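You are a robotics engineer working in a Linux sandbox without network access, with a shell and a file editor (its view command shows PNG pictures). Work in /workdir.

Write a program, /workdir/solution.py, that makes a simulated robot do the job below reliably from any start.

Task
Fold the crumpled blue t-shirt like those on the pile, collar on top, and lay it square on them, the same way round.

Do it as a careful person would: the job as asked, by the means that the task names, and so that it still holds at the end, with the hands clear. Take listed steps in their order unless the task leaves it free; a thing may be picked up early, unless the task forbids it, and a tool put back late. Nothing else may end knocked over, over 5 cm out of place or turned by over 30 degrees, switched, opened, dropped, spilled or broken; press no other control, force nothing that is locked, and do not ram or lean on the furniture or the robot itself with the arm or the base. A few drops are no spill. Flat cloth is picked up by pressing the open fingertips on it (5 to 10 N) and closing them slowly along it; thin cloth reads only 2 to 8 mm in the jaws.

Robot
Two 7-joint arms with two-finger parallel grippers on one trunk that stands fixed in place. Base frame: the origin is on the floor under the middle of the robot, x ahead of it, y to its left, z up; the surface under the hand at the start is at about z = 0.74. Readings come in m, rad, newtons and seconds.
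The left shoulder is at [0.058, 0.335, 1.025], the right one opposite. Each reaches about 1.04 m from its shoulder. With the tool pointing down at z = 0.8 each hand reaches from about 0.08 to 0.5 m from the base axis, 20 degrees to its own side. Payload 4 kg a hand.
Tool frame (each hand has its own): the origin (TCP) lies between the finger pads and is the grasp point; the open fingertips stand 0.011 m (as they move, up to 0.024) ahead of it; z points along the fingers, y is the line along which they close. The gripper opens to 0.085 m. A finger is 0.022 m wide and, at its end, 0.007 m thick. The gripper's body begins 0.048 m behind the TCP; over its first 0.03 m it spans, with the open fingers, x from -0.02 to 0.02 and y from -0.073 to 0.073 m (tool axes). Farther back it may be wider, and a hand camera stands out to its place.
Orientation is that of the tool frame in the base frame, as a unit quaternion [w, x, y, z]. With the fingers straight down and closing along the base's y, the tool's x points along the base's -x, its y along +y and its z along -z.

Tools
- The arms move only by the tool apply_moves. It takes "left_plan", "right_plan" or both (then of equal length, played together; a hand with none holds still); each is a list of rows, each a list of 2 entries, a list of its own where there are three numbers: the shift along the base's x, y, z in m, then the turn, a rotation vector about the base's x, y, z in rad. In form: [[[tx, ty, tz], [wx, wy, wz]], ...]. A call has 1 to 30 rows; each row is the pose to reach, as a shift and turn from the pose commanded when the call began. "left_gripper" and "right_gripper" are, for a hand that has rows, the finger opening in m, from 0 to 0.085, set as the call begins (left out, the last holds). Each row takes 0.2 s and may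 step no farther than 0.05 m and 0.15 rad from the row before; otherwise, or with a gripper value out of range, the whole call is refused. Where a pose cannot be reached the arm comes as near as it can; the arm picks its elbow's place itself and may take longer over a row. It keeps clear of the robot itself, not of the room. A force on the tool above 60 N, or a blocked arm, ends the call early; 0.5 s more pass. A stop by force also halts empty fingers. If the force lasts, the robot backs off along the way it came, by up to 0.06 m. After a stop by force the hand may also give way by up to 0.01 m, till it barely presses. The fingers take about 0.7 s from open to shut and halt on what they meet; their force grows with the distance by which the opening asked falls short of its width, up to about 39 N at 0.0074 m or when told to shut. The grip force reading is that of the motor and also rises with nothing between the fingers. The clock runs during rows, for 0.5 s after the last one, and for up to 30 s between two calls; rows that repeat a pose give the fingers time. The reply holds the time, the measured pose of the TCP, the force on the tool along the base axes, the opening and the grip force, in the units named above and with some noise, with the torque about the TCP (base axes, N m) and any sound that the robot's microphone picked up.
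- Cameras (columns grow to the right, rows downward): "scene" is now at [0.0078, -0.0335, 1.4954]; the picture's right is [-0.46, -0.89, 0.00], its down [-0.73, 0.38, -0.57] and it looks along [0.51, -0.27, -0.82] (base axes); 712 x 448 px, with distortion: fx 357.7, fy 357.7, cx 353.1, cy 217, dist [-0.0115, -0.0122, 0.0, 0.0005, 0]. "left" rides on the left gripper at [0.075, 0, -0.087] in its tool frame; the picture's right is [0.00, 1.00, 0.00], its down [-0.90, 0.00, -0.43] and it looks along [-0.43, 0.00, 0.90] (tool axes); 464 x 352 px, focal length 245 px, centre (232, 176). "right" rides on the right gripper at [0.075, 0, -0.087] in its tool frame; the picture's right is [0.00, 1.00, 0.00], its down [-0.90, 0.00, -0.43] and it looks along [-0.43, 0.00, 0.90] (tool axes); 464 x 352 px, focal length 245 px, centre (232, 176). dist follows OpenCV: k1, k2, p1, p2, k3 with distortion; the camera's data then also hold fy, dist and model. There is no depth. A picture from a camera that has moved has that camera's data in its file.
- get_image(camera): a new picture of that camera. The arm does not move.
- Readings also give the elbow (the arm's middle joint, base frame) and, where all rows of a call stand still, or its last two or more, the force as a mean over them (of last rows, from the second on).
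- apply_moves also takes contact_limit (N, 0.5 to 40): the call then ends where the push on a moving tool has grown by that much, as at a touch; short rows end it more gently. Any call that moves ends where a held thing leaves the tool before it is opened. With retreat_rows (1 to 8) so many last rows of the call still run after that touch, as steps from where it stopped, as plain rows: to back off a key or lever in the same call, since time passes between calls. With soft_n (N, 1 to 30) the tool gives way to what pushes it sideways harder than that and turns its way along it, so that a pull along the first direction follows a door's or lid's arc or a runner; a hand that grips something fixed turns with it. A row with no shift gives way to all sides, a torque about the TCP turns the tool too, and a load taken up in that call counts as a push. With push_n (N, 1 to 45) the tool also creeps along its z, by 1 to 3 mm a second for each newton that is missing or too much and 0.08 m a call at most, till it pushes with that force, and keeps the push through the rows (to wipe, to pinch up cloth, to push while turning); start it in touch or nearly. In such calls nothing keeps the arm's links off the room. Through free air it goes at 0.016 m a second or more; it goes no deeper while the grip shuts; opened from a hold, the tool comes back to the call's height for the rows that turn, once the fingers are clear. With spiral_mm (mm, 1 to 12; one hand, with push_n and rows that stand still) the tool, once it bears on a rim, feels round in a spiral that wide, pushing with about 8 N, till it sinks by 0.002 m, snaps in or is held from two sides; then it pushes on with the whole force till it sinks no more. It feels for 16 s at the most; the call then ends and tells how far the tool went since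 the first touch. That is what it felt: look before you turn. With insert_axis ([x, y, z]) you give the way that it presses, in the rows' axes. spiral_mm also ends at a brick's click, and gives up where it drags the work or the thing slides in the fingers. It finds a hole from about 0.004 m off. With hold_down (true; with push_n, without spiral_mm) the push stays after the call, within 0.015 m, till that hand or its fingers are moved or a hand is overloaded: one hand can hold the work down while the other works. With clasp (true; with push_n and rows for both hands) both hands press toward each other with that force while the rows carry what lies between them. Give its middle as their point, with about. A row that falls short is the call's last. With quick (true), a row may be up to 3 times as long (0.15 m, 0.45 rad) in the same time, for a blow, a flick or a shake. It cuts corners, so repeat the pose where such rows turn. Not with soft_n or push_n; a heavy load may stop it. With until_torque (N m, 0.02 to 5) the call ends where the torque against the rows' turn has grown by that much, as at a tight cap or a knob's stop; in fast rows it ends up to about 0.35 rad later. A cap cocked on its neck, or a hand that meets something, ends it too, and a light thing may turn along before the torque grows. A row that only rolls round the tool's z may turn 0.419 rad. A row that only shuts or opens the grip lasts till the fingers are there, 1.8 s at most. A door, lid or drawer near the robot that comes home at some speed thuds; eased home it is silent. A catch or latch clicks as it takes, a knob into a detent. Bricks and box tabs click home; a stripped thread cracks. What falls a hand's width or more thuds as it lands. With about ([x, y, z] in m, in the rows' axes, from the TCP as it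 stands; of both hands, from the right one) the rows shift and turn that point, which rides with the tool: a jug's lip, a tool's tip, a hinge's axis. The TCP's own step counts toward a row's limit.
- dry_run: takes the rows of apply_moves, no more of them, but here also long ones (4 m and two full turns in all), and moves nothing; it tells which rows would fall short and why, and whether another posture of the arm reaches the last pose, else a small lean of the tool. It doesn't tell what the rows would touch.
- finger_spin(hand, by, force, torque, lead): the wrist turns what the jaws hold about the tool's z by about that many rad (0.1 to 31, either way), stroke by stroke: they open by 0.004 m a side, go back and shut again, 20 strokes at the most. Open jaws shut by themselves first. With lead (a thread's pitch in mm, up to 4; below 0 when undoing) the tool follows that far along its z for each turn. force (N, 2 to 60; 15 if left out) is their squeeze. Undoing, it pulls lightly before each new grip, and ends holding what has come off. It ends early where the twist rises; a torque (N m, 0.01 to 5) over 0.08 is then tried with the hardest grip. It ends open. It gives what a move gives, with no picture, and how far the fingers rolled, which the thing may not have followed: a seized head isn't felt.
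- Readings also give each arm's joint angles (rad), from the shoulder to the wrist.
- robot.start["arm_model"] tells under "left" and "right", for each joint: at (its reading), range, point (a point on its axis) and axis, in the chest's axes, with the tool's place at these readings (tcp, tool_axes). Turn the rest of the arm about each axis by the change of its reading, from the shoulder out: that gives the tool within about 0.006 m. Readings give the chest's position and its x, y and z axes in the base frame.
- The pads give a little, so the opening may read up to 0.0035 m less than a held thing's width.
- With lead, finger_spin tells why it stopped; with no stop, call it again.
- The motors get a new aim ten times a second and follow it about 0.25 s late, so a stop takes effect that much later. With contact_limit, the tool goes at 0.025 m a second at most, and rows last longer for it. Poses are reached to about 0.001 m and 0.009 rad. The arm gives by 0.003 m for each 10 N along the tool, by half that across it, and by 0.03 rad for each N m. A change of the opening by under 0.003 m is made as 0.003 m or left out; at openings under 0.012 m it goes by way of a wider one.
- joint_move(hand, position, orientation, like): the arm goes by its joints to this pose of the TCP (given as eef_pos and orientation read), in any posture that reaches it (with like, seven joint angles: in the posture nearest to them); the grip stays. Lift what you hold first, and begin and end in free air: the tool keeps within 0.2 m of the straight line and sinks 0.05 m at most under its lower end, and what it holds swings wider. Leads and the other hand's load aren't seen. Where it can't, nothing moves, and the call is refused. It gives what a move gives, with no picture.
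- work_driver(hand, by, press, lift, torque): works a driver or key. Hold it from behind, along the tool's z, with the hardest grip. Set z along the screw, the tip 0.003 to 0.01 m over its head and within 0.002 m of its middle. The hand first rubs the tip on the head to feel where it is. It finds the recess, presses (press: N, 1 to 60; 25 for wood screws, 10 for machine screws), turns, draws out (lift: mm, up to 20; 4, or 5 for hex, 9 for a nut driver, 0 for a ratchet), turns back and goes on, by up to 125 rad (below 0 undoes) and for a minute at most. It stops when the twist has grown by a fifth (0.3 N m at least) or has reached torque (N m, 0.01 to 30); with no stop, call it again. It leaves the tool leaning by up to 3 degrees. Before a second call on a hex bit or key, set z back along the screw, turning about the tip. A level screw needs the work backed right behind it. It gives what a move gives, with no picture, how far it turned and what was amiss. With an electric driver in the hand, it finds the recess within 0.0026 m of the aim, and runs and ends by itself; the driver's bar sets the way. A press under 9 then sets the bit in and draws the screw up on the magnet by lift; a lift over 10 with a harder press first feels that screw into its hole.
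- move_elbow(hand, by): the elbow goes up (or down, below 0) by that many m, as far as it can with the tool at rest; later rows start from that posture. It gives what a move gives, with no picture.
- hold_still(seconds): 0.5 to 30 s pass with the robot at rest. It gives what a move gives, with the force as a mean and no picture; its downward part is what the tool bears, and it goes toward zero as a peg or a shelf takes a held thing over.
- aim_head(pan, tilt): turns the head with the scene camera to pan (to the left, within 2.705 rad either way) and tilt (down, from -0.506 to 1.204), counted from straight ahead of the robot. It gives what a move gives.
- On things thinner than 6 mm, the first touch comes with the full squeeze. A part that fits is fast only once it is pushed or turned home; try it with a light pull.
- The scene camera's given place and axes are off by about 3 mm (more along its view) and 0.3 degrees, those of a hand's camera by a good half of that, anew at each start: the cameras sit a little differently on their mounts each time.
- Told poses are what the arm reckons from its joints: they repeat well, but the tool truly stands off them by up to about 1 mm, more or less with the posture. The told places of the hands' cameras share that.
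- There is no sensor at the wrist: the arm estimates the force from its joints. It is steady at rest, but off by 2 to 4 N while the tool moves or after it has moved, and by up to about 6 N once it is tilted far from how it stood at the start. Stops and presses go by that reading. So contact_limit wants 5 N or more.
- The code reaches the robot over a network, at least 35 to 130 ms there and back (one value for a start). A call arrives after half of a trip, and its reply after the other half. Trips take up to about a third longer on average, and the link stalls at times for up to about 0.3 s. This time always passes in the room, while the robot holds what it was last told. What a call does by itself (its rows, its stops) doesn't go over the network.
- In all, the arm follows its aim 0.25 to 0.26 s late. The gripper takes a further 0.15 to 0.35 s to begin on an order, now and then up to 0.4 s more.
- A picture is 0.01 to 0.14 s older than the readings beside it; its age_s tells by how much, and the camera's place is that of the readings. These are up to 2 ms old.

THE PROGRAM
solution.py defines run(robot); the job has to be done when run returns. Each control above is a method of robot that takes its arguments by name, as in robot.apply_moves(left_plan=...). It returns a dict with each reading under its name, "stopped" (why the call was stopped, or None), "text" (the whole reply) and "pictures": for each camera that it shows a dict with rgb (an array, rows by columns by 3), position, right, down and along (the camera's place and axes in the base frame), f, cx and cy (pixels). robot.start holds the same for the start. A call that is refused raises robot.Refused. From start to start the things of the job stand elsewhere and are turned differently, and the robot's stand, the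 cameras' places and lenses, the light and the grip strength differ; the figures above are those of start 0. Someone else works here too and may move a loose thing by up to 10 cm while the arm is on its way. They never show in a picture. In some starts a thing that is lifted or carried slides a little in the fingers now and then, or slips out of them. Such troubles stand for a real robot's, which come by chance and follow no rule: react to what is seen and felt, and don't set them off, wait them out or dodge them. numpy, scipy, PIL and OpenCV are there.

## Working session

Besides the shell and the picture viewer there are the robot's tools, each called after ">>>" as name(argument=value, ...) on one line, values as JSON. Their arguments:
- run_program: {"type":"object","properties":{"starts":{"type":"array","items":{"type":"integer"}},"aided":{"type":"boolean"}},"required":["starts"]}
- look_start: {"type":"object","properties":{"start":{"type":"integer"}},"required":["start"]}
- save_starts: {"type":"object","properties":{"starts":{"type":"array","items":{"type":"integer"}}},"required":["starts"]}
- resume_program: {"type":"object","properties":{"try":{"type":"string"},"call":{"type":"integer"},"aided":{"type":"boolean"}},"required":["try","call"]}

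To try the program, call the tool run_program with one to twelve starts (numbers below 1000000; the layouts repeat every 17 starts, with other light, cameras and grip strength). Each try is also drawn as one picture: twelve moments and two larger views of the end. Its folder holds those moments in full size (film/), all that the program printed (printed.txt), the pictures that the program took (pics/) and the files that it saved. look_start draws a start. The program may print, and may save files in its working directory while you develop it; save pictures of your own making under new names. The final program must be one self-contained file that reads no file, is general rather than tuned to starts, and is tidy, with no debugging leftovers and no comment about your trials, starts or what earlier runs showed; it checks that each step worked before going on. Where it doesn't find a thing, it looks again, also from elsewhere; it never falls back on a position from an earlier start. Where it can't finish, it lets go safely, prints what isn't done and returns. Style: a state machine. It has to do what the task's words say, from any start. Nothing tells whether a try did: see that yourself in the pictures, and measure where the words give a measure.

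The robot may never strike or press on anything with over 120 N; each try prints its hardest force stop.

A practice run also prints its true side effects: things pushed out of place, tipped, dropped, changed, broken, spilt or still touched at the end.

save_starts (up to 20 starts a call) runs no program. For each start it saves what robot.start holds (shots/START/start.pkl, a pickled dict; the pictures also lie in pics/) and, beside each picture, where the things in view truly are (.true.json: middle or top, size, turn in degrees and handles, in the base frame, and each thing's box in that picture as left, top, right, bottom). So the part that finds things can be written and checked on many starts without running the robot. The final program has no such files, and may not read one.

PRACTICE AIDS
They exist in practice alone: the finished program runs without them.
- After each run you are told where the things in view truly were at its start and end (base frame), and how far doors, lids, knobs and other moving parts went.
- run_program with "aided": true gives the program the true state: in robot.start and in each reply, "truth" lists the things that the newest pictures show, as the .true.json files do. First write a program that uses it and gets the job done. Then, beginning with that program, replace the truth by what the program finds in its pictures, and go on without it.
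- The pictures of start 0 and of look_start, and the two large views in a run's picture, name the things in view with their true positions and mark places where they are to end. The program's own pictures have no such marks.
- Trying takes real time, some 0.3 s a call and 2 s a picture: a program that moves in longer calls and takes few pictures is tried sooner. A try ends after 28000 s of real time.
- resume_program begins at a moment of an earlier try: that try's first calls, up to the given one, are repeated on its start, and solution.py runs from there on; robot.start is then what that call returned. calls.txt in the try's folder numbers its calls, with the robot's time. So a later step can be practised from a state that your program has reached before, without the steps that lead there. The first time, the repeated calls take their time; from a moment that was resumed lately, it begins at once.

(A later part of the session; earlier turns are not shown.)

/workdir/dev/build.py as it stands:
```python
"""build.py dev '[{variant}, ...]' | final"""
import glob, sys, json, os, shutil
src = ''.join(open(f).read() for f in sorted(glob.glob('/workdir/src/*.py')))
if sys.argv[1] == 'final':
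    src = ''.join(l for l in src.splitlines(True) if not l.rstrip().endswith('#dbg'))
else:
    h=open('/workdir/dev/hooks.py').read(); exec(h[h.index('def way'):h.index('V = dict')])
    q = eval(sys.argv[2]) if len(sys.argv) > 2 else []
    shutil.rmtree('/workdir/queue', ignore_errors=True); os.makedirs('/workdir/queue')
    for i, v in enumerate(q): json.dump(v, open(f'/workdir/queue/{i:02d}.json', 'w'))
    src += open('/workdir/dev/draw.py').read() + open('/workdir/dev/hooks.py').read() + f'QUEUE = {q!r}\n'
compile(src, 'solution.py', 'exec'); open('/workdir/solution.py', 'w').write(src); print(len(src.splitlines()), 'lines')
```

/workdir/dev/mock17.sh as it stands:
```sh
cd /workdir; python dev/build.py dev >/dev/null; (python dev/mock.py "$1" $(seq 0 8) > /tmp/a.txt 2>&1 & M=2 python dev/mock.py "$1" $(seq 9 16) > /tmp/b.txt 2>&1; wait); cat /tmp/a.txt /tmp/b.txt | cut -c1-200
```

```bash
cd /workdir && cat src/2_see.py src/4_bench.py
```

```text
# ---------------------------------------------------------------- seeing

BLUE, BLUISH = 0.10, 0.0                # blueness within the cloth, and at its very edge


def project(camera, points):
    """Pixel columns and rows of points; far outside the picture for those that it cannot show."""
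    d = np.asarray(points, float) - camera["position"]
    depth = np.maximum(d @ camera["along"], 1e-3)
    x, y = d @ camera["right"] / depth, d @ camera["down"] / depth
    if camera.get("dist") is not None:
        k1, k2, p1, p2, k3 = camera["dist"]
        x, y = np.clip(x, -20, 20), np.clip(y, -20, 20)
        r2 = np.minimum(x * x + y * y, 2.5)
        gain = 1 + k1 * r2 + k2 * r2 ** 2 + k3 * r2 ** 3
        x, y = (x * gain + 2 * p1 * x * y + p2 * (r2 + 2 * x * x),
                y * gain + 2 * p2 * x * y + p1 * (r2 + 2 * y * y))
    return np.stack([camera["f"] * x + camera["cx"], camera.get("fy", camera["f"]) * y + camera["cy"]], -1)


def blueness(rgb):
    smooth = cv2.GaussianBlur(rgb.astype(np.float32), (0, 0), 0.7)
    red, blue = smooth[..., 0], smooth[..., 2]
    return (blue - red) / (blue + red + 10)


def draw_ball(mask, camera, centre, radius):
    sight = centre - camera["position"]
    if sight @ camera["along"] > max(1.5 * radius, 0.45 * np.linalg.norm(sight)):
        across = unit(np.cross(sight, camera["down"]))
        rim = direction(rad(np.arange(0, 360, 30))).T @ [across, unit(np.cross(sight, across))]
        draw_hull(mask, camera, centre + radius * rim)


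def draw_hull(mask, camera, points):
    cv2.fillConvexPoly(mask, cv2.convexHull(np.round(project(camera, points)).astype(np.int32)), 1)


def disc(radius):
    return cv2.getStructuringElement(cv2.MORPH_ELLIPSE, (2 * radius + 1,) * 2)


def grown(mask, radius):
    return cv2.dilate(mask.astype(np.uint8), disc(radius)) > 0


def blobs(mask, least=1):
    """Connected parts of a mask, the largest first."""
    count, labels, stats, _ = cv2.connectedComponentsWithStats(mask.astype(np.uint8))
    order = sorted(range(1, count), key=lambda i: -stats[i, cv2.CC_STAT_AREA])
    return [labels == i for i in order if stats[i, cv2.CC_STAT_AREA] >= least]


class View:
    """A picture laid out on a plane: where it shows cloth, where print, and where it tells nothing."""

    STEP = 0.0025

    def __init__(self, camera, hidden, low, high, place):
        self.low = np.array(low, float)
        a, b = np.meshgrid(*(np.arange(*span, self.STEP) for span in zip(low, high)), indexing="ij")
        pixels = project(camera, np.stack(np.broadcast_arrays(*place(a, b)), -1)).astype(np.float32)
        self.rgb = cv2.remap(camera["rgb"], pixels, None, cv2.INTER_LINEAR)
        self.known = cv2.remap((~hidden).astype(np.float32), pixels, None, cv2.INTER_LINEAR) > 0.99
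        blue = cv2.medianBlur(cv2.remap(blueness(camera["rgb"]), pixels, None, cv2.INTER_LINEAR), 3)
        self.blue = grown((blue > BLUE) & self.known, 2) & (blue > BLUISH) & self.known
        self.cloth = ~grown(~binary_fill_holes(grown(self.blue, 2)), 2)

    def keep_largest(self):
        parts = blobs(self.cloth, 200)
        self.cloth = parts[0] if parts else np.zeros_like(self.cloth)
        return self

    def leave_out(self, frame):
        """Forget all that lies ahead of a frame."""
        beyond = self.polygon(frame.out([[-2, 0], [2, 0], [2, 2], [-2, 2]]))
        self.known[beyond] = self.cloth[beyond] = False

    def points(self, mask):
        return np.argwhere(mask) * self.STEP + self.low

    def area(self, mask):
        return np.count_nonzero(mask) * self.STEP ** 2

    def polygon(self, corners):
        cells = (np.asarray(corners) - self.low)[:, ::-1] / self.STEP
        mask = np.zeros(self.cloth.shape, np.uint8)
        return cv2.fillPoly(mask, [np.round(cells * 8).astype(np.int32)], 1, shift=3) > 0

    def edge(self):
        """Points of the cloth's outline, without those where something hides it."""
        return self.points(self.cloth & grown(~self.cloth, 1) & ~grown(~self.known, 2))

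    def differs(self, other):
        changed = (self.cloth != other.cloth) & (self.blue != other.blue) & self.known & other.known
        return self.area(~grown(~changed, 3)) > 0.001

    def printed(self):
        """The bright print within the cloth."""
        plain = self.blue & self.cloth
        if not plain.any():
            return plain
        bright = self.rgb[..., 0] > 1.6 * np.median(self.rgb[plain][:, 0])
        return ~grown(~self.cloth, 4) & self.known & ~self.blue & bright

    def shows_print(self):
        log('print area', self.area(self.printed()) * 1e4)  #dbg
        return self.area(self.printed()) > 0.0002


def find_table(view):
    """Near, far, right and left edge of the table top: the strongest straight borders round the cloth."""
    light = np.log(cv2.GaussianBlur(view.rgb.astype(np.float32), (0, 0), 1.2) + 10)
    usable = ~grown(view.cloth | ~view.known, 5)
    steps = [np.minimum(np.abs(np.gradient(light, axis=i)).sum(2), 0.12) * usable for i in (0, 1)]
    depth, width = (round(size / view.STEP) for size in TABLE_SIZE)
    across, along = np.cumsum(steps[0], 1), np.cumsum(steps[1], 0)
    across, along = across[:, width:] - across[:, :-width], along[depth:] - along[:-depth]
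    score = across[depth:] + across[:-depth] + along[:, width:] + along[:, :-width]
    total = cv2.integral(view.cloth.astype(np.uint8))[:-1, :-1]
    covered = total[depth:, width:] - total[:-depth, width:] - total[depth:, :-width] + total[:-depth, :-width]
    score[covered < 0.9 * covered.max()] = 0
    near, right = view.low + view.STEP * np.array(np.unravel_index(score.argmax(), score.shape))
    return near, near + TABLE_SIZE[0], right, right + TABLE_SIZE[1]


def fit_box(edge, guess, tolerance=0.004):
    """The rectangle that most of an outline follows."""
    def misfit(p):
        return np.r_[Box(p[:2], p[2], p[3:]).beyond(edge), 0.05 * (p[3:] - guess.size)]

    p = np.r_[guess.origin, guess.angle, guess.size]
    for scale in (3 * tolerance, tolerance):
        p = least_squares(misfit, p, loss="cauchy", f_scale=scale, x_scale=[1, 1, 5, 1, 1]).x
    return Box(p[:2], p[2], p[3:])


def find_prints(view):
    """Frames of the whole prints in view: at the round yellow badge, headed from the lettering to the collar."""
    printed = view.printed()
    yellow = printed & (view.rgb[..., 1] > 1.25 * view.rgb[..., 2]) & (view.rgb[..., 0] > 1.4 * view.rgb[..., 2])
    found = []
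    for part in blobs(yellow, 0.003 / view.STEP ** 2):
        badge = view.points(part)
        spread = np.sqrt(np.linalg.eigvalsh(np.cov(badge.T)))
        letters = view.points(printed & ~grown(part, 5)) - badge.mean(0)
        letters = letters[np.linalg.norm(letters, axis=1) < 5 * spread[1]]
        if spread[0] > 0.7 * spread[1] and len(letters) > 0.1 * len(badge):
            across = np.linalg.eigh(np.cov(letters.T))[1][:, 0]
            found.append(Frame(badge.mean(0), heading(-across * np.sign(across @ letters.mean(0)))))
    return found


def outline_distance_map(step=0.002, low=(-0.8, -0.45), cells=800):
    """A function that gives how far points lie inside the flat shirt's outline."""
    inside = np.zeros((cells, cells), np.uint8)
    cv2.fillPoly(inside, [np.round((OUTLINE - low)[:, ::-1] / step).astype(np.int32)], 1)
    depth = step * (cv2.distanceTransform(inside, cv2.DIST_L2, 5) - cv2.distanceTransform(1 - inside, cv2.DIST_L2, 5))
    return lambda points: map_coordinates(depth, np.moveaxis((points - low) / step, -1, 0), order=1, mode="nearest")


depth_in_shirt = outline_distance_map()


class Shirt(Frame):
    """The shirt lying flat, about the middle of its hem."""

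    def depth(self, points):
        return depth_in_shirt(self.into(points))

    def fitted(self, edge):
        """The same shirt, shifted and turned to follow most of an outline."""
        def moved(change):
            return Shirt(self.origin + change[:2], self.angle + change[2])

        best = np.zeros(3)
        for scale in (0.015, 0.005):
            best = least_squares(lambda change: np.r_[moved(change).depth(edge), 0.05 * change], best,
                                 loss="cauchy", f_scale=scale, x_scale=0.02).x
        return moved(best)

    def agreement(self, edge):
        """The length of outline that follows the shirt's."""
        return View.STEP * np.count_nonzero(np.abs(self.depth(edge)) < 0.012)


def find_shirt(view, angles):
    """Lay the shirt's outline on the cloth, headed near one of these angles."""
    coarse, reach = 4, 48
    step, middle = coarse * view.STEP, np.array([0, LENGTH / 2])

    def shrunk(image):
        small = cv2.blur(image.astype(np.float32), (coarse + 1,) * 2)[::coarse, ::coarse]
        return np.pad(small, 2 * reach)

    cloth, signed = shrunk(view.cloth & view.known), shrunk((2.0 * view.cloth - 1) * view.known)
    cells = np.mgrid[-reach:reach + 1, -reach:reach + 1].reshape(2, -1).T * step
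    best, most = None, -np.inf
    for angle in angles:
        shirt = Shirt(Frame([0, 0], angle).out(-middle), angle)
        depth = shirt.depth(cells).reshape(2 * reach + 1, -1)
        border = (depth / 0.015 * np.exp(-np.abs(depth) / 0.015)).astype(np.float32)
        score = (cv2.matchTemplate(signed, border, cv2.TM_CCORR)
                 + 0.3 * cv2.matchTemplate(cloth, (depth > 0).astype(np.float32), cv2.TM_CCORR))
        if score.max() > most:
            at = view.low + step * (np.array(np.unravel_index(score.argmax(), score.shape)) - reach)
            best, most = Shirt(at + shirt.origin, angle), score.max()
    return best.fitted(view.edge())


def find_corner(view, expected, outward):
    """The cloth's outermost point near where a corner should be, or None."""
    points = view.points(view.cloth & view.known)
    points = points[np.linalg.norm(points - expected, axis=1) < 0.1]
    if len(points) < 20:
        return None
    out = points @ unit(outward)
    rim = points[out > out.max() - 0.004]
    return rim[np.argmin(np.linalg.norm(rim - expected, axis=1))]


def find_lowest(pictures, around):
    """The lowest point of hanging cloth that all the pictures (camera, hidden pixels) show, or None."""
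    span = np.arange(-0.15, 0.15, 0.005)
    cells = np.stack(np.meshgrid(around[0] + span, around[1] + span, TABLE + 0.2 + span, indexing="ij"), -1)
    solid = np.ones(cells.shape[:3], bool)
    for camera, hidden in pictures:
        blue = ((blueness(camera["rgb"]) > BLUE) & ~hidden).astype(np.uint8)
        solid[solid] = map_coordinates(blue, project(camera, cells[solid]).T[::-1], order=0) > 0
    parts, _ = label(solid)
    sizes = np.bincount(parts[solid], minlength=1)
    if sizes.max() < 40:
        return None
    body = cells[parts == sizes.argmax()]
    lowest = np.sort(body[:, 2])[3]
    return np.r_[body[body[:, 2] < lowest + 0.04, :2].mean(0), lowest - TABLE]


def nearest_to_lines(starts, ends):
    across = [np.eye(3) - np.outer(unit(b - a), unit(b - a)) for a, b in zip(starts, ends)]
    return np.linalg.solve(sum(across), sum(m @ a for m, a in zip(across, starts)))


# ---------------------------------------------------------------- the workplace

class LookAgain(Exception):
    """Nothing is spoilt yet: the step can begin anew."""


class Bench:
    """What is known of the table and the pile, and views of the shirt on it."""

    def __init__(self, arms):
        self.arms = arms
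        self.correction = Rotation.identity()
        self.near, self.far, self.right, self.left = 0.2, 1.25, -1.25, 0.9
        self.pile, self.badge, self.home, self.pile_height = None, None, None, 0.03

    def flat(self, camera, hidden, height):
        return View(camera, hidden, (self.near - 0.08, self.right - 0.03), (self.far + 0.03, self.left + 0.08),
                    lambda x, y: (x, y, TABLE + height))

    def picture(self, name="scene"):
        """A camera's picture and the pixels that the arms hide in it."""
        camera = dict(self.arms.picture(name))
        for key in ("position", "right", "down", "along"):
            camera[key] = np.array(camera[key], float)
            if name == "scene" and key != "position":
                camera[key] = self.correction.apply(camera[key])
        return camera, self.arms.silhouette(camera)

    def without_pile(self, camera, hidden):
        mask = hidden.astype(np.uint8)
        corners = np.array([[*c, TABLE + z] for c in self.pile.corners(0.015) for z in (0, self.pile_height + 0.005)])
        ahead = (corners - camera["position"]) @ camera["along"] > 0.03
        if ahead.sum() > 2:
            draw_hull(mask, camera, corners[ahead])
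        return camera, mask > 0

    def survey(self):
        for pan, tilt in ((-0.15, 0.93), (-0.6, 0.93), (0.4, 0.93), (0, 0.7)):
            self.arms.call("aim_head", pan=pan, tilt=tilt)
            picture = self.picture()
            if find_prints(self.flat(*picture, self.pile_height)):
                break
        else:
            raise Setback("no pile in sight")
        near, far, right, left = find_table(self.flat(*picture, 0))
        self.arms.call("aim_head", pan=0.6 * float(heading([near + far, right + left + 0.3])), tilt=0.93)
        camera, hidden = self.picture()
        table = find_table(self.flat(camera, hidden, 0))
        self.arms.wall = table[2]
        badges = find_prints(self.flat(camera, hidden, self.pile_height))
        if not badges:
            raise Setback("no pile in sight")
        seen = np.r_[badges[0].origin, TABLE + self.pile_height] - camera["position"]
        self.measure_pile(badges[0], np.sign((right + left) / 2 - badges[0].origin[1]))
        measured = np.r_[self.badge.origin, TABLE + self.pile_height] - camera["position"]
        self.correction = Rotation.from_rotvec(np.cross(unit(seen), unit(measured)))
        camera.update({key: self.correction.apply(camera[key]) for key in ("right", "down", "along")})
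        self.near, self.far, self.right, self.left = table = find_table(self.flat(camera, hidden, 0))
        log('SURVEY', table, 'badge', self.badge, 'pile', self.pile, self.pile_height, np.degrees(self.correction.as_rotvec()))  #dbg

    def from_above(self, hand, frame, aside=0.0):
        """A picture by a hand's camera, straight down on a place."""
        pose = self.arms.at(hand, frame.out([0, -0.125]) + [0, aside], 0.35, bearing=frame.angle, lean=rad(25))
        self.arms.move({hand: [pose]}, BRISK, opening=WIDE)
        self.arms.call("hold_still", seconds=0.5)
        return self.picture(hand)

    def measure_pile(self, guess, inward):
        """Two close looks give the badge's place and height, which also true up the scene camera."""
        hand = nearer_hand(guess.origin)
        pictures, sights = [], []
        for aside in (0.0, 0.2, 0.12, 0.28):
            picture = self.from_above(hand, guess, inward * aside)
            badge = nearest_print(self.flat(*picture, self.pile_height), guess)
            show('close', self.flat(*picture, self.pile_height))  #dbg
            if badge:
                pictures.append(picture)
                sights.append(np.r_[badge.origin, TABLE + self.pile_height])
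            if len(sights) == 2:
                break
        self.arms.park()
        if len(sights) < 2:
            raise Setback("the pile does not show from close by")
        place = nearest_to_lines([camera["position"] for camera, _ in pictures], sights)
        view = self.flat(*pictures[0], place[2] - TABLE)
        badge = nearest_print(view, guess)
        if badge is None or np.linalg.norm(badge.origin - place[:2]) > 0.004 or not 0.01 < place[2] - TABLE < 0.1:
            raise Setback("the looks at the pile disagree")
        self.pile_height, self.badge = place[2] - TABLE, badge
        outline = Box(badge.out([0, 0.02]), badge.angle, (1.2 * HEM[0], LENGTH / 2))
        edge = self.flat(*pictures[0], self.pile_height - 0.01).edge()
        self.pile = fit_box(edge[np.abs(outline.beyond(edge)) < 0.03], outline)
        self.home = self.pile
        show('pile', self.flat(*pictures[0], self.pile_height - 0.01), [self.pile])  #dbg

    def follow_pile(self, picture):
        """Notice if the pile has moved."""
        badge = nearest_print(self.flat(*picture, self.pile_height), self.badge)
        if badge and (np.linalg.norm(badge.origin - self.badge.origin) > 0.005 or abs(badge.angle - self.badge.angle) > rad(1.5)):
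            log('PILE MOVED', self.badge, badge)  #dbg
            self.move_pile(badge)

    def move_pile(self, badge):
        self.pile = Box(badge.out(self.badge.into(self.pile.origin)),
                        self.pile.angle + badge.angle - self.badge.angle, self.pile.size)
        self.badge = badge

    def look(self, height=0.003):
        """The shirt as it lies on the table."""
        picture = self.picture()
        self.follow_pile(picture)
        view = self.flat(*self.without_pile(*picture), height)
        if len(view.keep_largest().edge()) < 40:
            raise Setback("the shirt is not in sight")
        return view

    def glance(self, camera="scene", height=0.003):
        """What a camera shows of the shirt past the arms."""
        return self.flat(*self.without_pile(*self.picture(camera)), height)

    def free_span(self):
        """The right and left end of the table's free part."""
        pile = self.pile.corners()[:, 1]
        return max((self.right, pile.min()), (pile.max(), self.left), key=np.ptp)

    def hanging_place(self):
        right, left = self.free_span()
        return np.array([0.54, min(max(0.0, right + 0.3), left - 0.26)])

    def hanging(self, picture, place, above=-0.05):
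        """The heights over the table at which a picture shows cloth over a place."""
        view = View(*self.without_pile(*picture), (above, place[1] - 0.2), (0.6, place[1] + 0.2),
                    lambda z, y: (place[0], y, TABLE + z)).keep_largest()
        return view.points(view.cloth)[:, 0]


def nearer_hand(place):
    return "left" if place[1] > 0 else "right"


def nearest_print(view, expected):
    for badge in find_prints(view):
        whole = view.known[view.polygon(Box(badge.out([0, -0.025]), badge.angle, (0.18, 0.16)).corners())].all()
        if whole and np.linalg.norm(badge.origin - expected.origin) < 0.14 and abs(wrap(badge.angle - expected.angle)) < 0.7:
            return badge
    return None
```

```bash
cd /workdir && cat src/5_unfold.py
```

```text
# ---------------------------------------------------------------- the job

NEAREST = 0.27                          # the least x at which both hands hold the shirt up
# Ways to take hanging cloth from below, in order: how far above its end, how far past it, and the hand's lean.
CORNER_GRASPS = (0.018, 0.018, 60), (0.028, 0.035, 75), (0.022, 0.025, 65), (0.035, 0.04, 75), (0.05, 0.05, 80)


def draped(length, tautness=0.035):
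    """How far ahead of and above the line where cloth leaves the table a hand holds this length of it."""
    return tautness * np.arcsinh(length / tautness), np.hypot(length, tautness) - tautness


class Job:
    """A state machine: each state looks, checks what the one before achieved, acts and returns the next."""

    def __init__(self, robot):
        self.arms = Arms(robot)
        self.bench = Bench(self.arms)
        self.regrasps = self.lays = 0
        self.holder = None      # the hand that the shirt hangs from
        self.span = 0.0         # how far apart the hands hold the shirt
        self.fold = None        # the middle of the waist fold, headed to the collar

    # ------------------------------------------------------------ handling

    def pinch(self, spots, seen, level=0.002, opening=0.05):
        """Pinch up flat cloth; spots gives each hand its place and the heading of the ridge to raise there."""
        arms = self.arms
        poses = {hand: arms.standing(hand, arms.astride(hand, level, *spot), opening) for hand, spot in spots.items()}
        arms.move({hand: [shifted(pose, up=0.08)] for hand, pose in poses.items()}, BRISK, opening)
        self.press_and_close(poses, seen, opening)

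    def press_and_close(self, poses, seen, opening):
        arms = self.arms
        snap(*poses)  #dbg
        if seen and seen.differs(self.bench.glance()):
            raise LookAgain("the shirt has moved")
        force = float(np.clip(7 + np.mean([arms.push(hand) for hand in poses]), 6, 11))
        arms.move({hand: [pose] for hand, pose in poses.items()})
        arms.grip(poses, opening, rows=2, push_n=force)
        arms.grip(poses, 0, push_n=force)
        snap(*poses)  #dbg
        if arms.lost():
            raise LookAgain("the fingers caught no cloth")

    def let_go(self, hands=HANDS, away=(0, 0), opening=RELEASE):
        """Open, stroke away level so that the edge falls that way, and rise."""
        arms = self.arms
        arms.grip(hands, opening)
        snap('scene', *hands)  #dbg
        ends = {hand: np.r_[arms.within_reach(hand, arms.pose[hand][:2] + away), arms.pose[hand][2:]] for hand in hands}
        arms.move({hand: [end, shifted(end, up=0.12)] for hand, end in ends.items()})

    def beside(self, hand, aside, height):
        """The hand pointing at the hanging cloth from its own side."""
        place = self.bench.hanging_place() + [0, SIDE[hand] * aside]
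        return self.arms.at(hand, place, height, yaw=0.0, bearing=-SIDE[hand] * rad(80), lean=rad(40))

    def aloft(self, hand, place, height):
        across = abs(place[1] - self.arms.shoulder[hand][1])
        return self.arms.at(hand, place, height, bearing=-SIDE[hand] * rad(np.interp(across, [0.35, 0.55], [75, 50])),
                            lean=rad(30))

    def under(self, hand, place, height, lean=rad(55)):
        """The hand with its camera below, clear of cloth that hangs into the fingers."""
        return self.arms.at(hand, place, height, yaw=SIDE[hand] * rad(100), bearing=-SIDE[hand] * rad(80), lean=lean)

    def waiting(self, hand):
        return self.under(hand, self.bench.hanging_place() + [-0.04, SIDE[hand] * 0.16], 0.15, rad(72))

    def hoist(self, holder, height):
        """Draw the cloth straight up off the table, which keeps it from swinging, and bring the other hand under it."""
        self.holder, taker, place = holder, OTHER[holder], self.bench.hanging_place()
        self.arms.move({holder: [self.arms.pose[holder], self.aloft(holder, place, 0.45), self.aloft(holder, place, height)],
                        taker: [self.beside(taker, 0.22, 0.33), self.beside(taker, 0.22, 0.3), self.waiting(taker)]},
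                       BRISK, opening=WIDE)

    # ------------------------------------------------------------ states: shaking out

    def survey(self):
        self.arms.park()
        self.bench.survey()
        return self.pick_up

    def pick_up(self):
        """Lift the shirt by a sleeve if one lies open, else by its nearest corner; a heap by its middle."""
        arms, picture = self.arms, self.bench.picture()
        for hand in HANDS:
            if len(self.bench.hanging(picture, arms.tips(hand), 0.42)):
                self.holder, self.regrasps = hand, 0
                return self.raise_shirt
        view = self.bench.look()
        sleeve, edge = self.open_sleeve(view, rad(np.arange(0, 360, 8))), view.edge()
        inner = cv2.distanceTransform(view.cloth.astype(np.uint8), cv2.DIST_L2, 5)
        middle = view.points(inner == inner.max())[0]
        corner = edge[np.argmax(np.linalg.norm(edge - middle, axis=1) - 2 * edge[:, 0])]
        self.regrasps = 1
        if sleeve:
            hand = self.able_hand(sleeve[0], sleeve[1][0])
            self.pinch({hand: sleeve[1]}, view)
        elif view.area(view.cloth) > 0.09 and self.on_table(corner):
            hand = nearer_hand(corner)
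            self.pinch({hand: (corner + 0.03 * unit(middle - corner), heading(middle - corner))}, view)
        else:
            middle[0] = np.clip(middle[0] - 0.02, self.bench.near + 0.03, min(self.bench.far - 0.1, 0.9))
            hand, self.regrasps = self.able_hand("right", middle), 0
            hand = self.able_hand(V['first'], middle) if V['first'] else hand; middle += V['off']  #dbg
            if not self.pluck(hand, middle, view):
                self.pinch({hand: (middle, arms.outward(hand, middle))}, None, level=0.012, opening=0.06)
        self.holder = hand
        return self.raise_shirt

    def raise_shirt(self):
        arms, hand = self.arms, self.holder
        height = arms.tips(hand)[2]
        arms.move({hand: [np.r_[arms.tips(hand)[:2], max(height, 0.18), arms.pose[hand][YAW:]],
                          self.beside(hand, 0.03, np.clip(height + 0.15, 0.35, 0.55))]}, BRISK)
        self.hoist(hand, 0.94 if self.span else 0.7)
        return self.take_lowest

    def able_hand(self, hand, place):
        return hand if place[0] < self.arms.farthest(hand, place[1], 0.92) else nearer_hand(place)

    def pluck(self, hand, place, seen):
        """Take hold of the top of a heap."""
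        arms = self.arms
        arms.move({hand: [arms.at(hand, place, 0.18)]}, BRISK, WIDE)
        if seen.differs(self.bench.glance()):
            raise LookAgain("the shirt has moved")
        arms.move({hand: [arms.at(hand, place, 0.04)]})
        arms.grip([hand], 0)
        return not arms.lost()

    def open_sleeve(self, view, angles, face_up=None):
        """For a sleeve that lies flat: the hand that holds it when the print faces the robot, and where to pinch."""
        shirt, edge = find_shirt(view, angles), view.edge()
        face_up = view.shows_print() if face_up is None else face_up
        show('sleeve', view, [shirt]); log('sleeve fit', shirt, shirt.agreement(edge), 'face up', face_up)  #dbg
        side = min((1, -1), key=lambda side: shirt.out(TIP * [side, 1])[0])
        tip = shirt.out(TIP * [side, 1])
        corner = find_corner(view, tip, side * shirt.right)
        if corner is None or shirt.agreement(edge) < 0.5 or np.linalg.norm(corner - tip) > 0.04 or not self.on_table(corner):
            return None
        return HANDS[int((side > 0) == face_up)], (corner - side * 0.035 * shirt.right, heading(shirt.right))

    def on_table(self, place):
        bench = self.bench
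        return bench.near - 0.015 < place[0] < min(bench.far - 0.08, 0.9) and bench.right < place[1] < bench.left + 0.005

    def take_lowest(self):
        """The lowest point of a hanging shirt is a corner, and from a corner it is the opposite one."""
        arms, bench = self.arms, self.bench
        holder, taker, place = self.holder, OTHER[self.holder], bench.hanging_place()
        self.set_hanging_height(holder, place)
        for attempt, (bite, depth, lean) in enumerate(CORNER_GRASPS):
            if attempt == 2:
                arms.move({holder: [turned(arms.pose[holder], SIDE[holder] * rad(80))]})
                arms.call("hold_still", seconds=1.5)
            tip = find_lowest([bench.without_pile(*bench.picture(name)) for name in ("scene", taker)], place)
            log('LOWEST', tip, 'holder', arms.tips(holder))  #dbg
            if tip is None:
                arms.move({holder: [shifted(arms.pose[holder], up=-0.04)]})
                continue
            inward = direction(self.waiting(taker)[BEARING])
            grasp = self.under(taker, tip[:2] + depth * inward, tip[2] + bite, rad(lean))
            below = shifted(grasp, up=max(-0.045, 0.11 - grasp[HEIGHT]))
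            arms.move({taker: [shifted(below, -0.09 * inward), below, grasp]})
            arms.grip([taker], 0)
            snap('scene', taker)  #dbg
            if not arms.lost():
                break
            arms.move({taker: [shifted(grasp, -0.09 * inward), self.waiting(taker)]}, opening=WIDE)
        if taker not in arms.holding:
            raise Setback("could not take the lowest corner")
        self.regrasps += 1
        length = np.linalg.norm(arms.tips(holder) - arms.tips(taker))
        log('LENGTH', length, self.regrasps)  #dbg
        if self.regrasps > 1 and length > 0.85 * np.linalg.norm(TIP + HEM):
            return self.spread
        if self.regrasps > 5:
            raise Setback("the shirt does not come undone")
        aside = min(0.15, 0.35 * length)
        arms.move({holder: [shifted(arms.pose[holder], up=-0.06), self.beside(holder, aside, 0.35)],
                   taker: [self.under(taker, place + [0, SIDE[taker] * aside], 0.25), self.beside(taker, aside, 0.4)]},
                  BRISK)
        snagged = holder not in arms.holding
        arms.grip([holder], WIDE)
        self.hoist(taker, 1.03 if snagged else 0.92)
        return self.take_lowest

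    def set_hanging_height(self, holder, place):
        for _ in range(4):
            heights = self.bench.hanging(self.bench.picture(), place)
            change = 0.175 - heights.min() if len(heights) else -0.25
            if abs(change) < 0.035:
                return
            height = np.clip(self.arms.pose[holder][HEIGHT] + change, 0.38, 1.03)
            self.arms.move({holder: [self.aloft(holder, place, height)]})
        if not len(heights):
            raise Setback("nothing hangs from the hand")

    def spread(self):
        """Held by a hem corner and the opposite sleeve, the shirt lays its other sleeve flat; take that one."""
        arms, bench = self.arms, self.bench
        self.span = span = np.linalg.norm(arms.tips("left") - arms.tips("right")) - 0.04
        upper = max(HANDS, key=lambda hand: arms.tips(hand)[2])
        halfway = {hand: self.apart(hand, 0.7 * span, 0.54, 0.8 if hand == upper else 0.5) for hand in HANDS}
        halfway[OTHER[upper]][YAW:LEAN] = 0, SIDE[upper] * rad(45)
        arms.move({hand: [halfway[hand], self.apart(hand, span, 0.48, 0.6), self.apart(hand, span, NEAREST, 0.55)]
                   for hand in HANDS}, BRISK, steady=True)
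        snap('scene')  #dbg
        x = max(0.8, bench.near + 0.51)
        arms.move({hand: [self.apart(hand, span, x - 0.1, 0.17), self.apart(hand, span - 0.03, x, 0.11)]
                   for hand in HANDS}, BRISK, steady=True)
        view = bench.look()
        face_up = view.shows_print()
        view.leave_out(Frame([x - 0.1, 0], 0))
        sleeve = self.open_sleeve(view, rad(np.r_[110:170:6, -110:-170:-6]), face_up)
        hem_hand = sleeve and HANDS[int(np.cos(sleeve[1][1]) > 0)]
        if sleeve and V['anyface']: sleeve = hem_hand, sleeve[1]  #dbg
        if sleeve is None or sleeve[0] != hem_hand:
            arms.move({hand: [self.apart(hand, 0.85 * span, x, 0.06)] for hand in HANDS})
            self.let_go()
            arms.park()
            return self.pick_up
        self.let_go([hem_hand])
        self.pinch({hem_hand: sleeve[1]}, None)
        self.span = min(0.65, span - 0.04)
        return self.lay_by_sleeves

    def apart(self, hand, span, x, height, yaw=None, lean=0.0):
        """One of two hands that hold the shirt stretched across the table's free part."""
        place = np.array([x, np.mean(self.bench.free_span()) + SIDE[hand] * span / 2])
        return self.arms.at(hand, place, height, yaw, lean=lean)

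    def hang(self, span, length, yaws):
        """Lift the shirt clear of the table, close to the robot."""
        paths = {}
        for hand in HANDS:
            x = (self.arms.pose[hand][0] + 0.6) / 2
            paths[hand] = [shifted(self.arms.pose[hand], up=0.05), self.apart(hand, span - 0.02, x, 0.3, yaws[hand]),
                           self.apart(hand, span, 0.48, length - 0.05, yaws[hand]),
                           self.apart(hand, span, NEAREST, length + 0.045, yaws[hand])]
            paths[hand][1][1] = (paths[hand][0][1] + paths[hand][2][1]) / 2
        self.arms.move(paths, BRISK, steady=True)
        snap('scene')  #dbg

    def lay_by_sleeves(self):
        """Held by both sleeves, the shirt lays its hem flat."""
        arms, span, x = self.arms, self.span, max(0.82, self.bench.near + 0.515)
        self.hang(span, 0.56, dict.fromkeys(HANDS))
        arms.move({hand: [self.apart(hand, span, x - 0.17, 0.22), self.apart(hand, span, x, 0.04)] for hand in HANDS},
                  BRISK, steady=True)
        overhang = self.bench.near + 0.015 - self.bench.look().edge()[:, 0].min()
        if overhang > 0:
            arms.move({hand: [self.apart(hand, span, x + min(overhang + 0.02, 0.06), 0.03)] for hand in HANDS})
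        self.let_go()
        arms.park()
        return self.take_waist
```

```bash
cd /workdir && cat dev/mock.py | head -150; time bash dev/mock17.sh "dict(setbacks=0,trials=[way(B)],roll=30,lean=30)"
```

```text
"""Kinematic mock with an ideal drawn cloth: checks code paths, reach, walls and arm-arm clearance."""
import sys, os; sys.path.insert(0,'/workdir/dev'); D='/tmp/mock'+os.environ.get('M',''); os.makedirs(D,exist_ok=True); os.chdir(D)
from util import start as load_start
from kin import Arm
exec(compile(open('/workdir/solution.py').read(),'/workdir/solution.py','exec'))
TABLES=[(.344,.546),(.194,.594),(.2,.711),(.398,.495),(.359,.354),(.254,.15),(.251,.651),(.392,.252),(.302,.207),(.239,.198),(.398,.294),(.302,.309),(.242,.561),(.392,.3),(.338,.351),(.401,.6),(.191,.396)]
class Mock:
    class Refused(Exception): pass
    def __init__(s,i):
        s.start=load_start(i); s.x0,s.yl=TABLES[i]; s.pile=Box(PILES[i],rad([11,4,-10,-3,6,2,0,-1,-7,0,3,0,-2,0,0,-2,-10][i]),(0.28,0.345))
        s.A={h:Arm(s.start,h) for h in HANDS}; s.q={h:s.A[h].q0 for h in HANDS}; s.w={h:0.085 for h in HANDS}; s.t=0; s.head=(0,0.93); s.worst={}; s.hist=[]; s.film=[]; s.done=set(); s.pulls=0
    def note(s,kind,v,info):
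        k=(G['state'],kind)
        if v>s.worst.get(k,(0,))[0]: s.worst[k]=(round(float(v),3),G['n']+1,info)
    def rep(s):
        r=dict(s.start); r['time_s']=round(s.t,1); r['stopped']=None
        for h in HANDS:
            p,R,P,_=s.A[h].fk(s.q[h]); r[h+'_eef_pos']=p.round(4).tolist(); r[h+'_orientation']=Rotation.from_matrix(R).as_quat(scalar_first=True); r[h+'_joint angles']=s.q[h]; r[h+'_width']=s.w[h]; r[h+'_elbow']=P[3]
        return r
    def balls(s,h):
        p,R,P,_=s.A[h].fk(s.q[h]); T=lambda *v:p+R@v; g=s.w[h]/2
        L=[(P[1],P[3],.047),(P[3],P[5],.045),(P[5],T(0,0,-.09),.042),(T(.075,-.03,-.105),T(.075,.03,-.105),.022)]+[(T(0,k*(g+.012),-.06),T(0,k*g,.01),.018) for k in(1,-1)]
        return np.vstack([np.c_[np.linspace(a,b,12),np.full(12,r)] for a,b,r in L])
    def check(s):
        if G['state'] in V.get('film',()): s.film.append((G['n']+1,[s.balls(h) for h in HANDS]))
        a,b=B=[s.balls(h) for h in HANDS]; d=np.linalg.norm(a[:,None,:3]-b[None,:,:3],axis=2)-a[:,None,3]-b[None,:,3]
        s.note('ARMS<5cm',0.05-d.min(),[int(k)//12 for k in np.unravel_index(d.argmin(),d.shape)])
        for h,x in zip(HANDS,B):
            s.note('WALL<5cm',(s.yl-1.22+0.05+x[:,3]-x[:,1]).max(),x[(x[:,1]-x[:,3]).argmin()].round(2)); s.note('BACK',(x[:,0]+x[:,3]-s.x0-0.69).max(),h)
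            lo,hi=np.array([-1,-3,1.10]),np.array([s.x0+.35,s.yl-1.15,1.16]); s.note('SILL<5cm',(0.05+x[:,3]-np.linalg.norm(x[:,:3]-x[:,:3].clip(lo,hi),axis=1)).max(),h)
            m=x[12:48]; s.note('LOW',(0.79+m[:,3]-m[:,2]).max(),h); s.note('HEAD',(0.13+x[:,3]-np.linalg.norm(x[:,:3]-[0,0,1.48],axis=1)).max(),h)
    def joint_move(s,hand,like,**k):
        for q in np.linspace(s.q[hand],like,8): s.q[hand]=q; s.check()
        s.t+=3.6; return s.rep()
    def move_elbow(s,hand,by):
        A=s.A[hand]; q=s.q[hand]; p,R,P,ax=A.fk(q); s.hist.append(G['state'][:6]+hand[0])
        for _ in range(80):
            _,_,P,ax=A.fk(q); n=np.linalg.svd(np.r_[np.cross(ax,p-P).T,ax.T])[2][-1]
            c=max((A.ik(q+k*0.05*n,p,R)[0] for k in(1,-1)),key=lambda c:A.fk(c)[2][3,2])
            if A.fk(c)[2][3,2]<=P[3,2]: break
            q=c
        s.q[hand]=q; s.t+=1.5; return s.rep()
    def aim_head(s,pan,tilt): s.head=(pan,tilt); return s.rep()
    def hold_still(s,seconds): s.t+=seconds; return s.rep()
    def apply_moves(s,**k):
        H=[h for h in HANDS if h+'_plan' in k]; base={h:s.A[h].fk(s.q[h])[:2] for h in H}; n=len(k[H[0]+'_plan']); assert n<=30; m=3 if k.get('quick') else 1
        for h in H:
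            if h+'_gripper' in k: s.t+=2.5*(n==1); s.w[h]=max(k[h+'_gripper'],0.004)
            P=np.array([[[0]*3]*2]+k[h+'_plan']); R=Rotation.from_rotvec(P[:,1])
            if not(np.linalg.norm(np.diff(P[:,0],axis=0),axis=1).max()<0.05*m and (R[1:]*R[:-1].inv()).magnitude().max()<0.15*m): raise s.Refused('step')
        for i in range(n):
            for h in H:
                t,w=k[h+'_plan'][i]; p=base[h][0]+t; q,e=s.A[h].ik(s.q[h],p,Rotation.from_rotvec(w).as_matrix()@base[h][1])
                s.note('ERR',e-0.003,(h,p.round(2),q.round(2))); s.note('FAST',abs(q-s.q[h]).max()-0.9,(h,p.round(2),q.round(2))); s.q[h]=q
                if V.get('trace')==(G['state'],h): P=s.A[h].fk(q)[2]; print(G['n']+1,p.round(2),q.round(2),'elbow',P[3].round(2),'wrist',P[5].round(2),round(np.degrees(swivel(P))))
            if G['state'] in('fetch_pile','return_pile'):
                p=s.A['right'].fk(s.q['right'])[0]; u=s.pile.into(p[:2])[0]
                if p[2]<0.775 and abs(u)<0.15: s.pile.origin[1]+=np.sign(u)*(0.15-abs(u))
            s.check(); [s.note('WOUND',abs(s.q[h][::2]).max()-2.9,(h,s.q[h].round(2))) for h in H]
        s.t+=n*0.2+0.6; return s.rep()
    def get_image(s,camera):
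        c=dict(s.start['pictures'][camera]); job=G['job']; st=G['state']
        if camera=='scene':
            R=Rotation.from_euler('ZY',s.head).as_matrix(); c.update(position=np.array([0.02,-0.03,1.495]),along=R[:,0],right=-R[:,1],down=-R[:,2])
        else:
            p,R,_,_=s.A[camera].fk(s.q[camera]); c.update(position=p+R@[.075,0,-.087],right=R[:,1],down=R@unit([-.9,0,-.43]),along=R@unit([-.43,0,.9]))
        im=np.full(c['rgb'].shape,(110,105,100),np.uint8); blue=(60,80,115)
        def poly(P,z,col): cv2.fillPoly(im,[np.round(8*project(c,np.c_[P,np.zeros(len(P))+TABLE+z])).astype(np.int32)],col,shift=3)
        def badge(f,z): poly(f.origin+0.05*direction(np.arange(0,6.28,.3)).T,z,(220,190,60)); poly(Box(f.out([0,-.08]),f.angle,(.18,.02)).corners(),z,(220,220,220))
        def shirt(sh,z=0.003,f=np.array([-1,1,-1])):
            P=np.vstack([np.linspace(a,b,30) for a,b in zip(OUTLINE,np.roll(OUTLINE,-1,0))]); poly(sh.out(np.clip(P,f[[0,2]],[f[1],1])),z,blue)
        poly(Box([s.x0+.35,s.yl-.6],0,(1.2,.7)).corners(),0,(170,140,90)); poly(s.pile.corners(),0.03,blue); badge(Frame(s.pile.out([0,-.031]),s.pile.angle),0.039+0.018*(st in('check_stack','return_pile')))
        T={h:job.arms.tips(h) for h in job.arms.holding}
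        if st in('survey','pick_up'): poly([s.x0+.17,s.yl-.58]+0.11*direction(np.arange(0,6.28,.3)).T,0.01,blue)
        elif st=='take_lowest':
            t=max(T.values(),key=lambda t:t[2]); L=([0.33+0.1*(len(str(s.x0))%3)]+[0.62]*V.get('extra',0)+[0.75]*9)[job.regrasps]; m=np.zeros(im.shape[:2],np.uint8)
            for z in np.arange(t[2]-L+0.02,t[2],0.01): draw_ball(m,c,np.r_[t[:2]+[0.02,-0.02],z+TABLE],0.02)
            im[m>0]=blue
        elif st=='spread':
            way=1 if s.yl>0.37 else -1; a=way*rad(139.5); sh=Shirt(T[HANDS[way>0]][:2]+[0.04,0]-Frame([0,0],a).out(HEM*[-way,1]),a); shirt(sh)
        elif st in('take_waist','lay_by_sleeves'): shirt(Shirt([max(0.82,s.x0+0.515)-0.46,np.mean(job.bench.free_span())],0))
        elif st in('fetch_pile','take_crease'): sh=Shirt(job.fold.out([0,-0.332]),job.fold.angle); shirt(sh,0.006,np.array([-.3,.3,.332])); badge(Frame(sh.out([0,.46]),sh.angle),0.006)
        if V.get('pics'): cv2.imwrite(f"m{G['n']+1:03d}.png",np.where(job.arms.silhouette(c)[...,None],im//2+120,im)[...,::-1])
        c['rgb']=im; r=s.rep(); r['pictures']={camera:c}; return r
G['mock']=True; V.update(eval(sys.argv[1]))
for i in map(int,sys.argv[2:]):
    if os.path.exists('log.txt'): os.remove('log.txt')
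    G.update(n=0,setbacks=0); m=Mock(i); run(m); print('START',i,'time',round(m.t),'last',G['state'],*m.hist)
    for k,v in m.worst.items():
        if v[0]>0.006: print('    ',*k,*v)
    if m.film:
        from util import sheet
        ims=[]
        for n,B in [m.film[k] for k in np.linspace(0,len(m.film)-1,24).astype(int)]:
            im=np.full((250,300,3),255,np.uint8); px=lambda p:(int(120-p[1]*190),int(220-p[0]*190))
            cv2.polylines(im,[np.array([px(c) for c in m.pile.corners()])],True,(0,160,0))
            for k,b in sorted([(k,b) for k in(0,1) for b in B[k]],key=lambda x:x[1][2]):
                g=int(np.clip((b[2]-.74)*280,0,235)); cv2.circle(im,px(b),int(b[3]*190),[(255,g,g),(g,g,255)][k],-1)
            cv2.putText(im,f'{n} z{B[0][-1,2]-.74:.2f}',(3,12),0,.45,0); ims.append(im)
        cv2.imwrite('/tmp/s.png',sheet(ims,6))
START 0 time 219 last return_pile take_cr stackl stackl stackl stackl stackl
     stack ERR 0.122 85 ('left', array([ 0.44, -0.34,  1.  ]), array([ 1.39,  0.68,  0.74,  1.5 ,  1.68, -0.67, -3.05]))
     stack WOUND 0.154 90 ('left', array([ 1.64,  0.86,  1.51,  1.88,  1.7 , -1.28, -3.05]))
     stack FAST 0.061 90 ('left', array([ 0.39, -0.11,  0.84]), array([ 1.38,  0.76,  0.87,  1.89,  1.81, -0.78, -3.05]))
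     stack HEAD 0.025 92 left
START 1 time 204 last return_pile take_lr
     stack SILL<5cm 0.008 80 right
     stack ARMS<5cm 0.009 81 [1, 1]
START 2 time 229 last return_pile take_lr fetch_r take_cr stackr stackr stackr stackr returnr
     survey HEAD 0.034 14 right
     fold_in_half ARMS<5cm 0.044 66 [0, 2]
     stack ERR 0.015 89 ('right', array([0.61, 0.15, 0.92]), array([ 0.75,  1.28,  1.1 ,  0.03, -1.07,  1.8 , -2.28]))
     stack SILL<5cm 0.042 95 right
START 3 time 219 last return_pile take_cr stackl returnr
START 4 time 215 last return_pile take_cr stackl
START 5 time 228 last return_pile surveyr fold_il stackl stackl stackl stackl stackl
     fetch_pile WALL<5cm 0.015 71 [ 0.46 -1.02  0.78  0.02]
     stack ERR 0.109 87 ('left', array([ 0.34, -0.38,  1.  ]), array([ 1.47,  0.71,  0.69,  1.5 ,  1.7 , -0.69, -3.05]))
     stack WOUND 0.154 92 ('left', array([ 1.72,  0.74,  1.34,  1.87,  1.79, -1.13, -3.05]))
     stack HEAD 0.032 94 left
START 6 time 217 last return_pile take_lr take_cr stackr stackr returnr
     stack SILL<5cm 0.028 87 right
     stack ARMS<5cm 0.02 88 [1, 1]
START 7 time 214 last return_pile stackl
START 8 time 214 last return_pile fold_il stackl stackl
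START 9 time 214 last return_pile stackl
START 10 time 217 last return_pile stackl returnr
START 11 time 213 last return_pile fold_il stackl
START 12 time 206 last return_pile stackl
     stack SILL<5cm 0.01 82 right
START 13 time 216 last return_pile stackl returnr
START 14 time 212 last return_pile fold_il stackl
START 15 time 216 last return_pile take_lr take_cr stackl returnr
     fetch_pile WALL<5cm 0.011 68 [ 0.66 -0.56  0.84  0.02]
     stack SILL<5cm 0.033 85 right
START 16 time 208 last return_pile stackl stackl
     lay_by_sleeves BACK 0.011 45 left
real	0m57.641s
user	1m38.861s
sys	0m5.356s
```

```bash
cd /workdir && python dev/mock.py "dict(setbacks=0,trials=[way(B)],roll=30,lean=30,trace=('stack','left'))" 0 | awk 'NR%2==0' | cut -c1-150 | head -45
```

```text
80 [0.72 0.27 0.82] [ 0.03  1.06 -0.14  0.84  0.13  1.25  1.43] elbow [0.43 0.32 1.23] wrist [0.72 0.27 1.13] 9
80 [0.7  0.27 0.86] [ 0.03  0.96 -0.15  0.91  0.13  1.27  1.42] elbow [0.41 0.32 1.27] wrist [0.7  0.27 1.17] 8
80 [0.68 0.27 0.92] [ 0.02  0.85 -0.16  0.97  0.12  1.33  1.41] elbow [0.38 0.33 1.3 ] wrist [0.68 0.27 1.23] 8
80 [0.66 0.27 0.94] [ 0.02  0.8  -0.16  0.99  0.12  1.36  1.41] elbow [0.36 0.33 1.32] wrist [0.66 0.27 1.25] 8
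80 [0.62 0.27 1.04] [ 0.02  0.64 -0.17  0.99  0.1   1.52  1.41] elbow [0.31 0.33 1.36] wrist [0.62 0.27 1.35] 8
80 [0.6  0.27 1.15] [ 0.01  0.43 -0.18  1.    0.11  1.51  1.4 ] elbow [0.23 0.33 1.41] wrist [0.54 0.27 1.45] 7
80 [0.6  0.27 1.21] [ 0.02  0.33 -0.18  0.99  0.12  1.48  1.4 ] elbow [0.2  0.33 1.42] wrist [0.5  0.27 1.5 ] 6
81 [0.59 0.27 1.21] [ 0.03  0.32 -0.18  0.99  0.11  1.49  1.34] elbow [0.19 0.33 1.42] wrist [0.49 0.27 1.51] 5
81 [0.57 0.24 1.22] [ 0.06  0.3  -0.17  1.    0.08  1.53  1.19] elbow [0.18 0.33 1.43] wrist [0.48 0.26 1.51] 5
81 [0.54 0.21 1.23] [ 0.13  0.27 -0.17  1.01  0.05  1.58  0.93] elbow [0.17 0.32 1.43] wrist [0.46 0.23 1.52] 5
81 [0.5  0.16 1.23] [ 0.25  0.26 -0.16  1.    0.03  1.65  0.57] elbow [0.16 0.31 1.43] wrist [0.44 0.19 1.53] 4
81 [0.47 0.1  1.23] [ 0.37  0.23 -0.17  1.03  0.01  1.63  0.2 ] elbow [0.15 0.3  1.43] wrist [0.41 0.15 1.53] 4
81 [0.44 0.04 1.23] [ 0.47  0.2  -0.18  1.09 -0.01  1.53 -0.16] elbow [0.14 0.3  1.44] wrist [0.38 0.11 1.52] 4
81 [ 0.42 -0.02  1.23] [ 0.57  0.21 -0.19  1.11 -0.05  1.45 -0.49] elbow [0.14 0.29 1.44] wrist [0.36 0.08 1.52] 4
81 [ 0.41 -0.08  1.23] [ 0.64  0.25 -0.19  1.09 -0.09  1.37 -0.77] elbow [0.14 0.27 1.43] wrist [0.35 0.05 1.51] 5
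81 [ 0.4  -0.12  1.23] [ 0.69  0.29 -0.19  1.05 -0.12  1.34 -0.95] elbow [0.16 0.26 1.43] wrist [0.35 0.02 1.5 ] 5
81 [ 0.4  -0.14  1.23] [ 0.71  0.32 -0.18  1.02 -0.15  1.33 -1.05] elbow [0.16 0.25 1.42] wrist [0.36 0.01 1.5 ] 5
82 [ 0.4  -0.15  1.19] [ 0.72  0.33 -0.18  1.12 -0.15  1.21 -1.05] elbow [0.17 0.24 1.42] wrist [ 0.36 -0.    1.46] 5
82 [ 0.41 -0.19  1.13] [ 0.76  0.41 -0.19  1.22 -0.13  1.03 -1.07] elbow [0.19 0.22 1.41] wrist [ 0.37 -0.04  1.39] 6
82 [ 0.42 -0.24  1.07] [ 0.83  0.54 -0.17  1.19 -0.1   0.92 -1.11] elbow [0.21 0.17 1.39] wrist [ 0.38 -0.09  1.34] 7
82 [ 0.43 -0.29  1.01] [ 0.89  0.69 -0.15  1.12 -0.07  0.84 -1.14] elbow [0.23 0.13 1.35] wrist [ 0.39 -0.14  1.28] 7
82 [ 0.44 -0.36  1.01] [ 0.95  0.84 -0.14  0.89 -0.07  0.84 -1.17] elbow [0.25 0.08 1.31] wrist [ 0.39 -0.19  1.26] 8
82 [ 0.46 -0.44  1.  ] [ 0.95  0.93 -0.2   0.88 -0.11  0.53 -1.12] elbow [0.26 0.06 1.28] wrist [ 0.39 -0.22  1.21] 11
82 [ 0.47 -0.48  0.99] [ 0.87  1.02 -0.4   0.99 -0.14  0.13 -0.96] elbow [0.29 0.06 1.25] wrist [ 0.39 -0.22  1.14] 21
84 [ 0.47 -0.51  0.99] [ 1.09  1.08  0.14  1.03  0.77 -0.42 -2.26] elbow [0.24 0.   1.22] wrist [ 0.39 -0.22  1.06] 6
85 [ 0.47 -0.51  1.  ] [ 1.09  1.07  0.14  1.02  0.77 -0.41 -2.27] elbow [0.24 0.   1.22] wrist [ 0.39 -0.22  1.07] 6
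85 [ 0.47 -0.49  1.01] [ 1.1   0.97  0.16  1.02  1.57 -0.31 -3.05] elbow [0.22 0.02 1.26] wrist [ 0.39 -0.21  1.14] 6
85 [ 0.46 -0.44  1.03] [ 1.23  0.81  0.44  1.24  1.5  -0.46 -3.05] elbow [0.17 0.04 1.31] wrist [ 0.37 -0.16  1.18] 18
85 [ 0.44 -0.37  1.02] [ 1.38  0.74  0.74  1.45  1.54 -0.65 -3.05] elbow [0.12 0.05 1.33] wrist [ 0.36 -0.11  1.2 ] 28
85 [ 0.43 -0.31  0.98] [ 1.36  0.7   0.74  1.56  1.7  -0.7  -3.05] elbow [0.12 0.06 1.34] wrist [ 0.36 -0.07  1.19] 27
85 [ 0.42 -0.25  0.93] [ 1.44  0.73  0.88  1.67  1.69 -0.79 -3.05] elbow [0.11 0.05 1.33] wrist [ 0.36 -0.05  1.18] 32
85 [ 0.41 -0.2   0.88] [ 1.5   0.89  1.09  1.75  1.59 -0.97 -3.05] elbow [0.09 0.   1.28] wrist [ 0.36 -0.03  1.13] 45
85 [ 0.4  -0.15  0.82] [ 1.53  1.02  1.2   1.81  1.59 -1.09 -3.05] elbow [ 0.08 -0.03  1.24] wrist [ 0.37 -0.02  1.1 ] 53
88 [ 0.39 -0.12  0.82] [ 1.51  0.94  1.14  1.85  1.69 -1.01 -3.05] elbow [ 0.09 -0.01  1.27] wrist [ 0.36 -0.    1.11] 48
88 [ 0.39 -0.11  0.82] [ 1.42  0.9   1.03  2.09  1.26 -1.03 -2.56] elbow [0.12 0.   1.28] wrist [0.34 0.07 1.07] 42
90 [ 0.39 -0.11  0.84] [ 1.38  0.76  0.87  1.89  1.81 -0.78 -3.05] elbow [0.12 0.04 1.33] wrist [0.36 0.01 1.12] 32
90 [ 0.39 -0.11  0.91] [ 1.41  0.61  0.93  1.93  1.85 -0.79 -3.05] elbow [0.11 0.09 1.37] wrist [0.35 0.04 1.17] 29
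92 [ 0.39 -0.09  0.95] [ 1.66  0.82  1.52  1.94  1.73 -1.23 -3.02] elbow [0.04 0.02 1.31] wrist [0.34 0.06 1.22] 55
92 [0.39 0.02 0.97] [ 1.8   0.72  1.77  2.13  1.88 -1.14 -2.86] elbow [0.01 0.05 1.34] wrist [0.3  0.13 1.24] 55
94 [0.39 0.12 1.  ] [ 1.96  0.44  1.88  2.12  2.37 -0.93 -3.05] elbow [0.   0.15 1.4 ] wrist [0.29 0.18 1.29] 37
START 0 time 219 last return_pile take_cr stackl stackl stackl stackl stackl
     stack WOUND 0.154 90 ('left', array([ 1.64,  0.86,  1.51,  1.88,  1.7 , -1.28, -3.05]))
     stack HEAD 0.025 92 left
```

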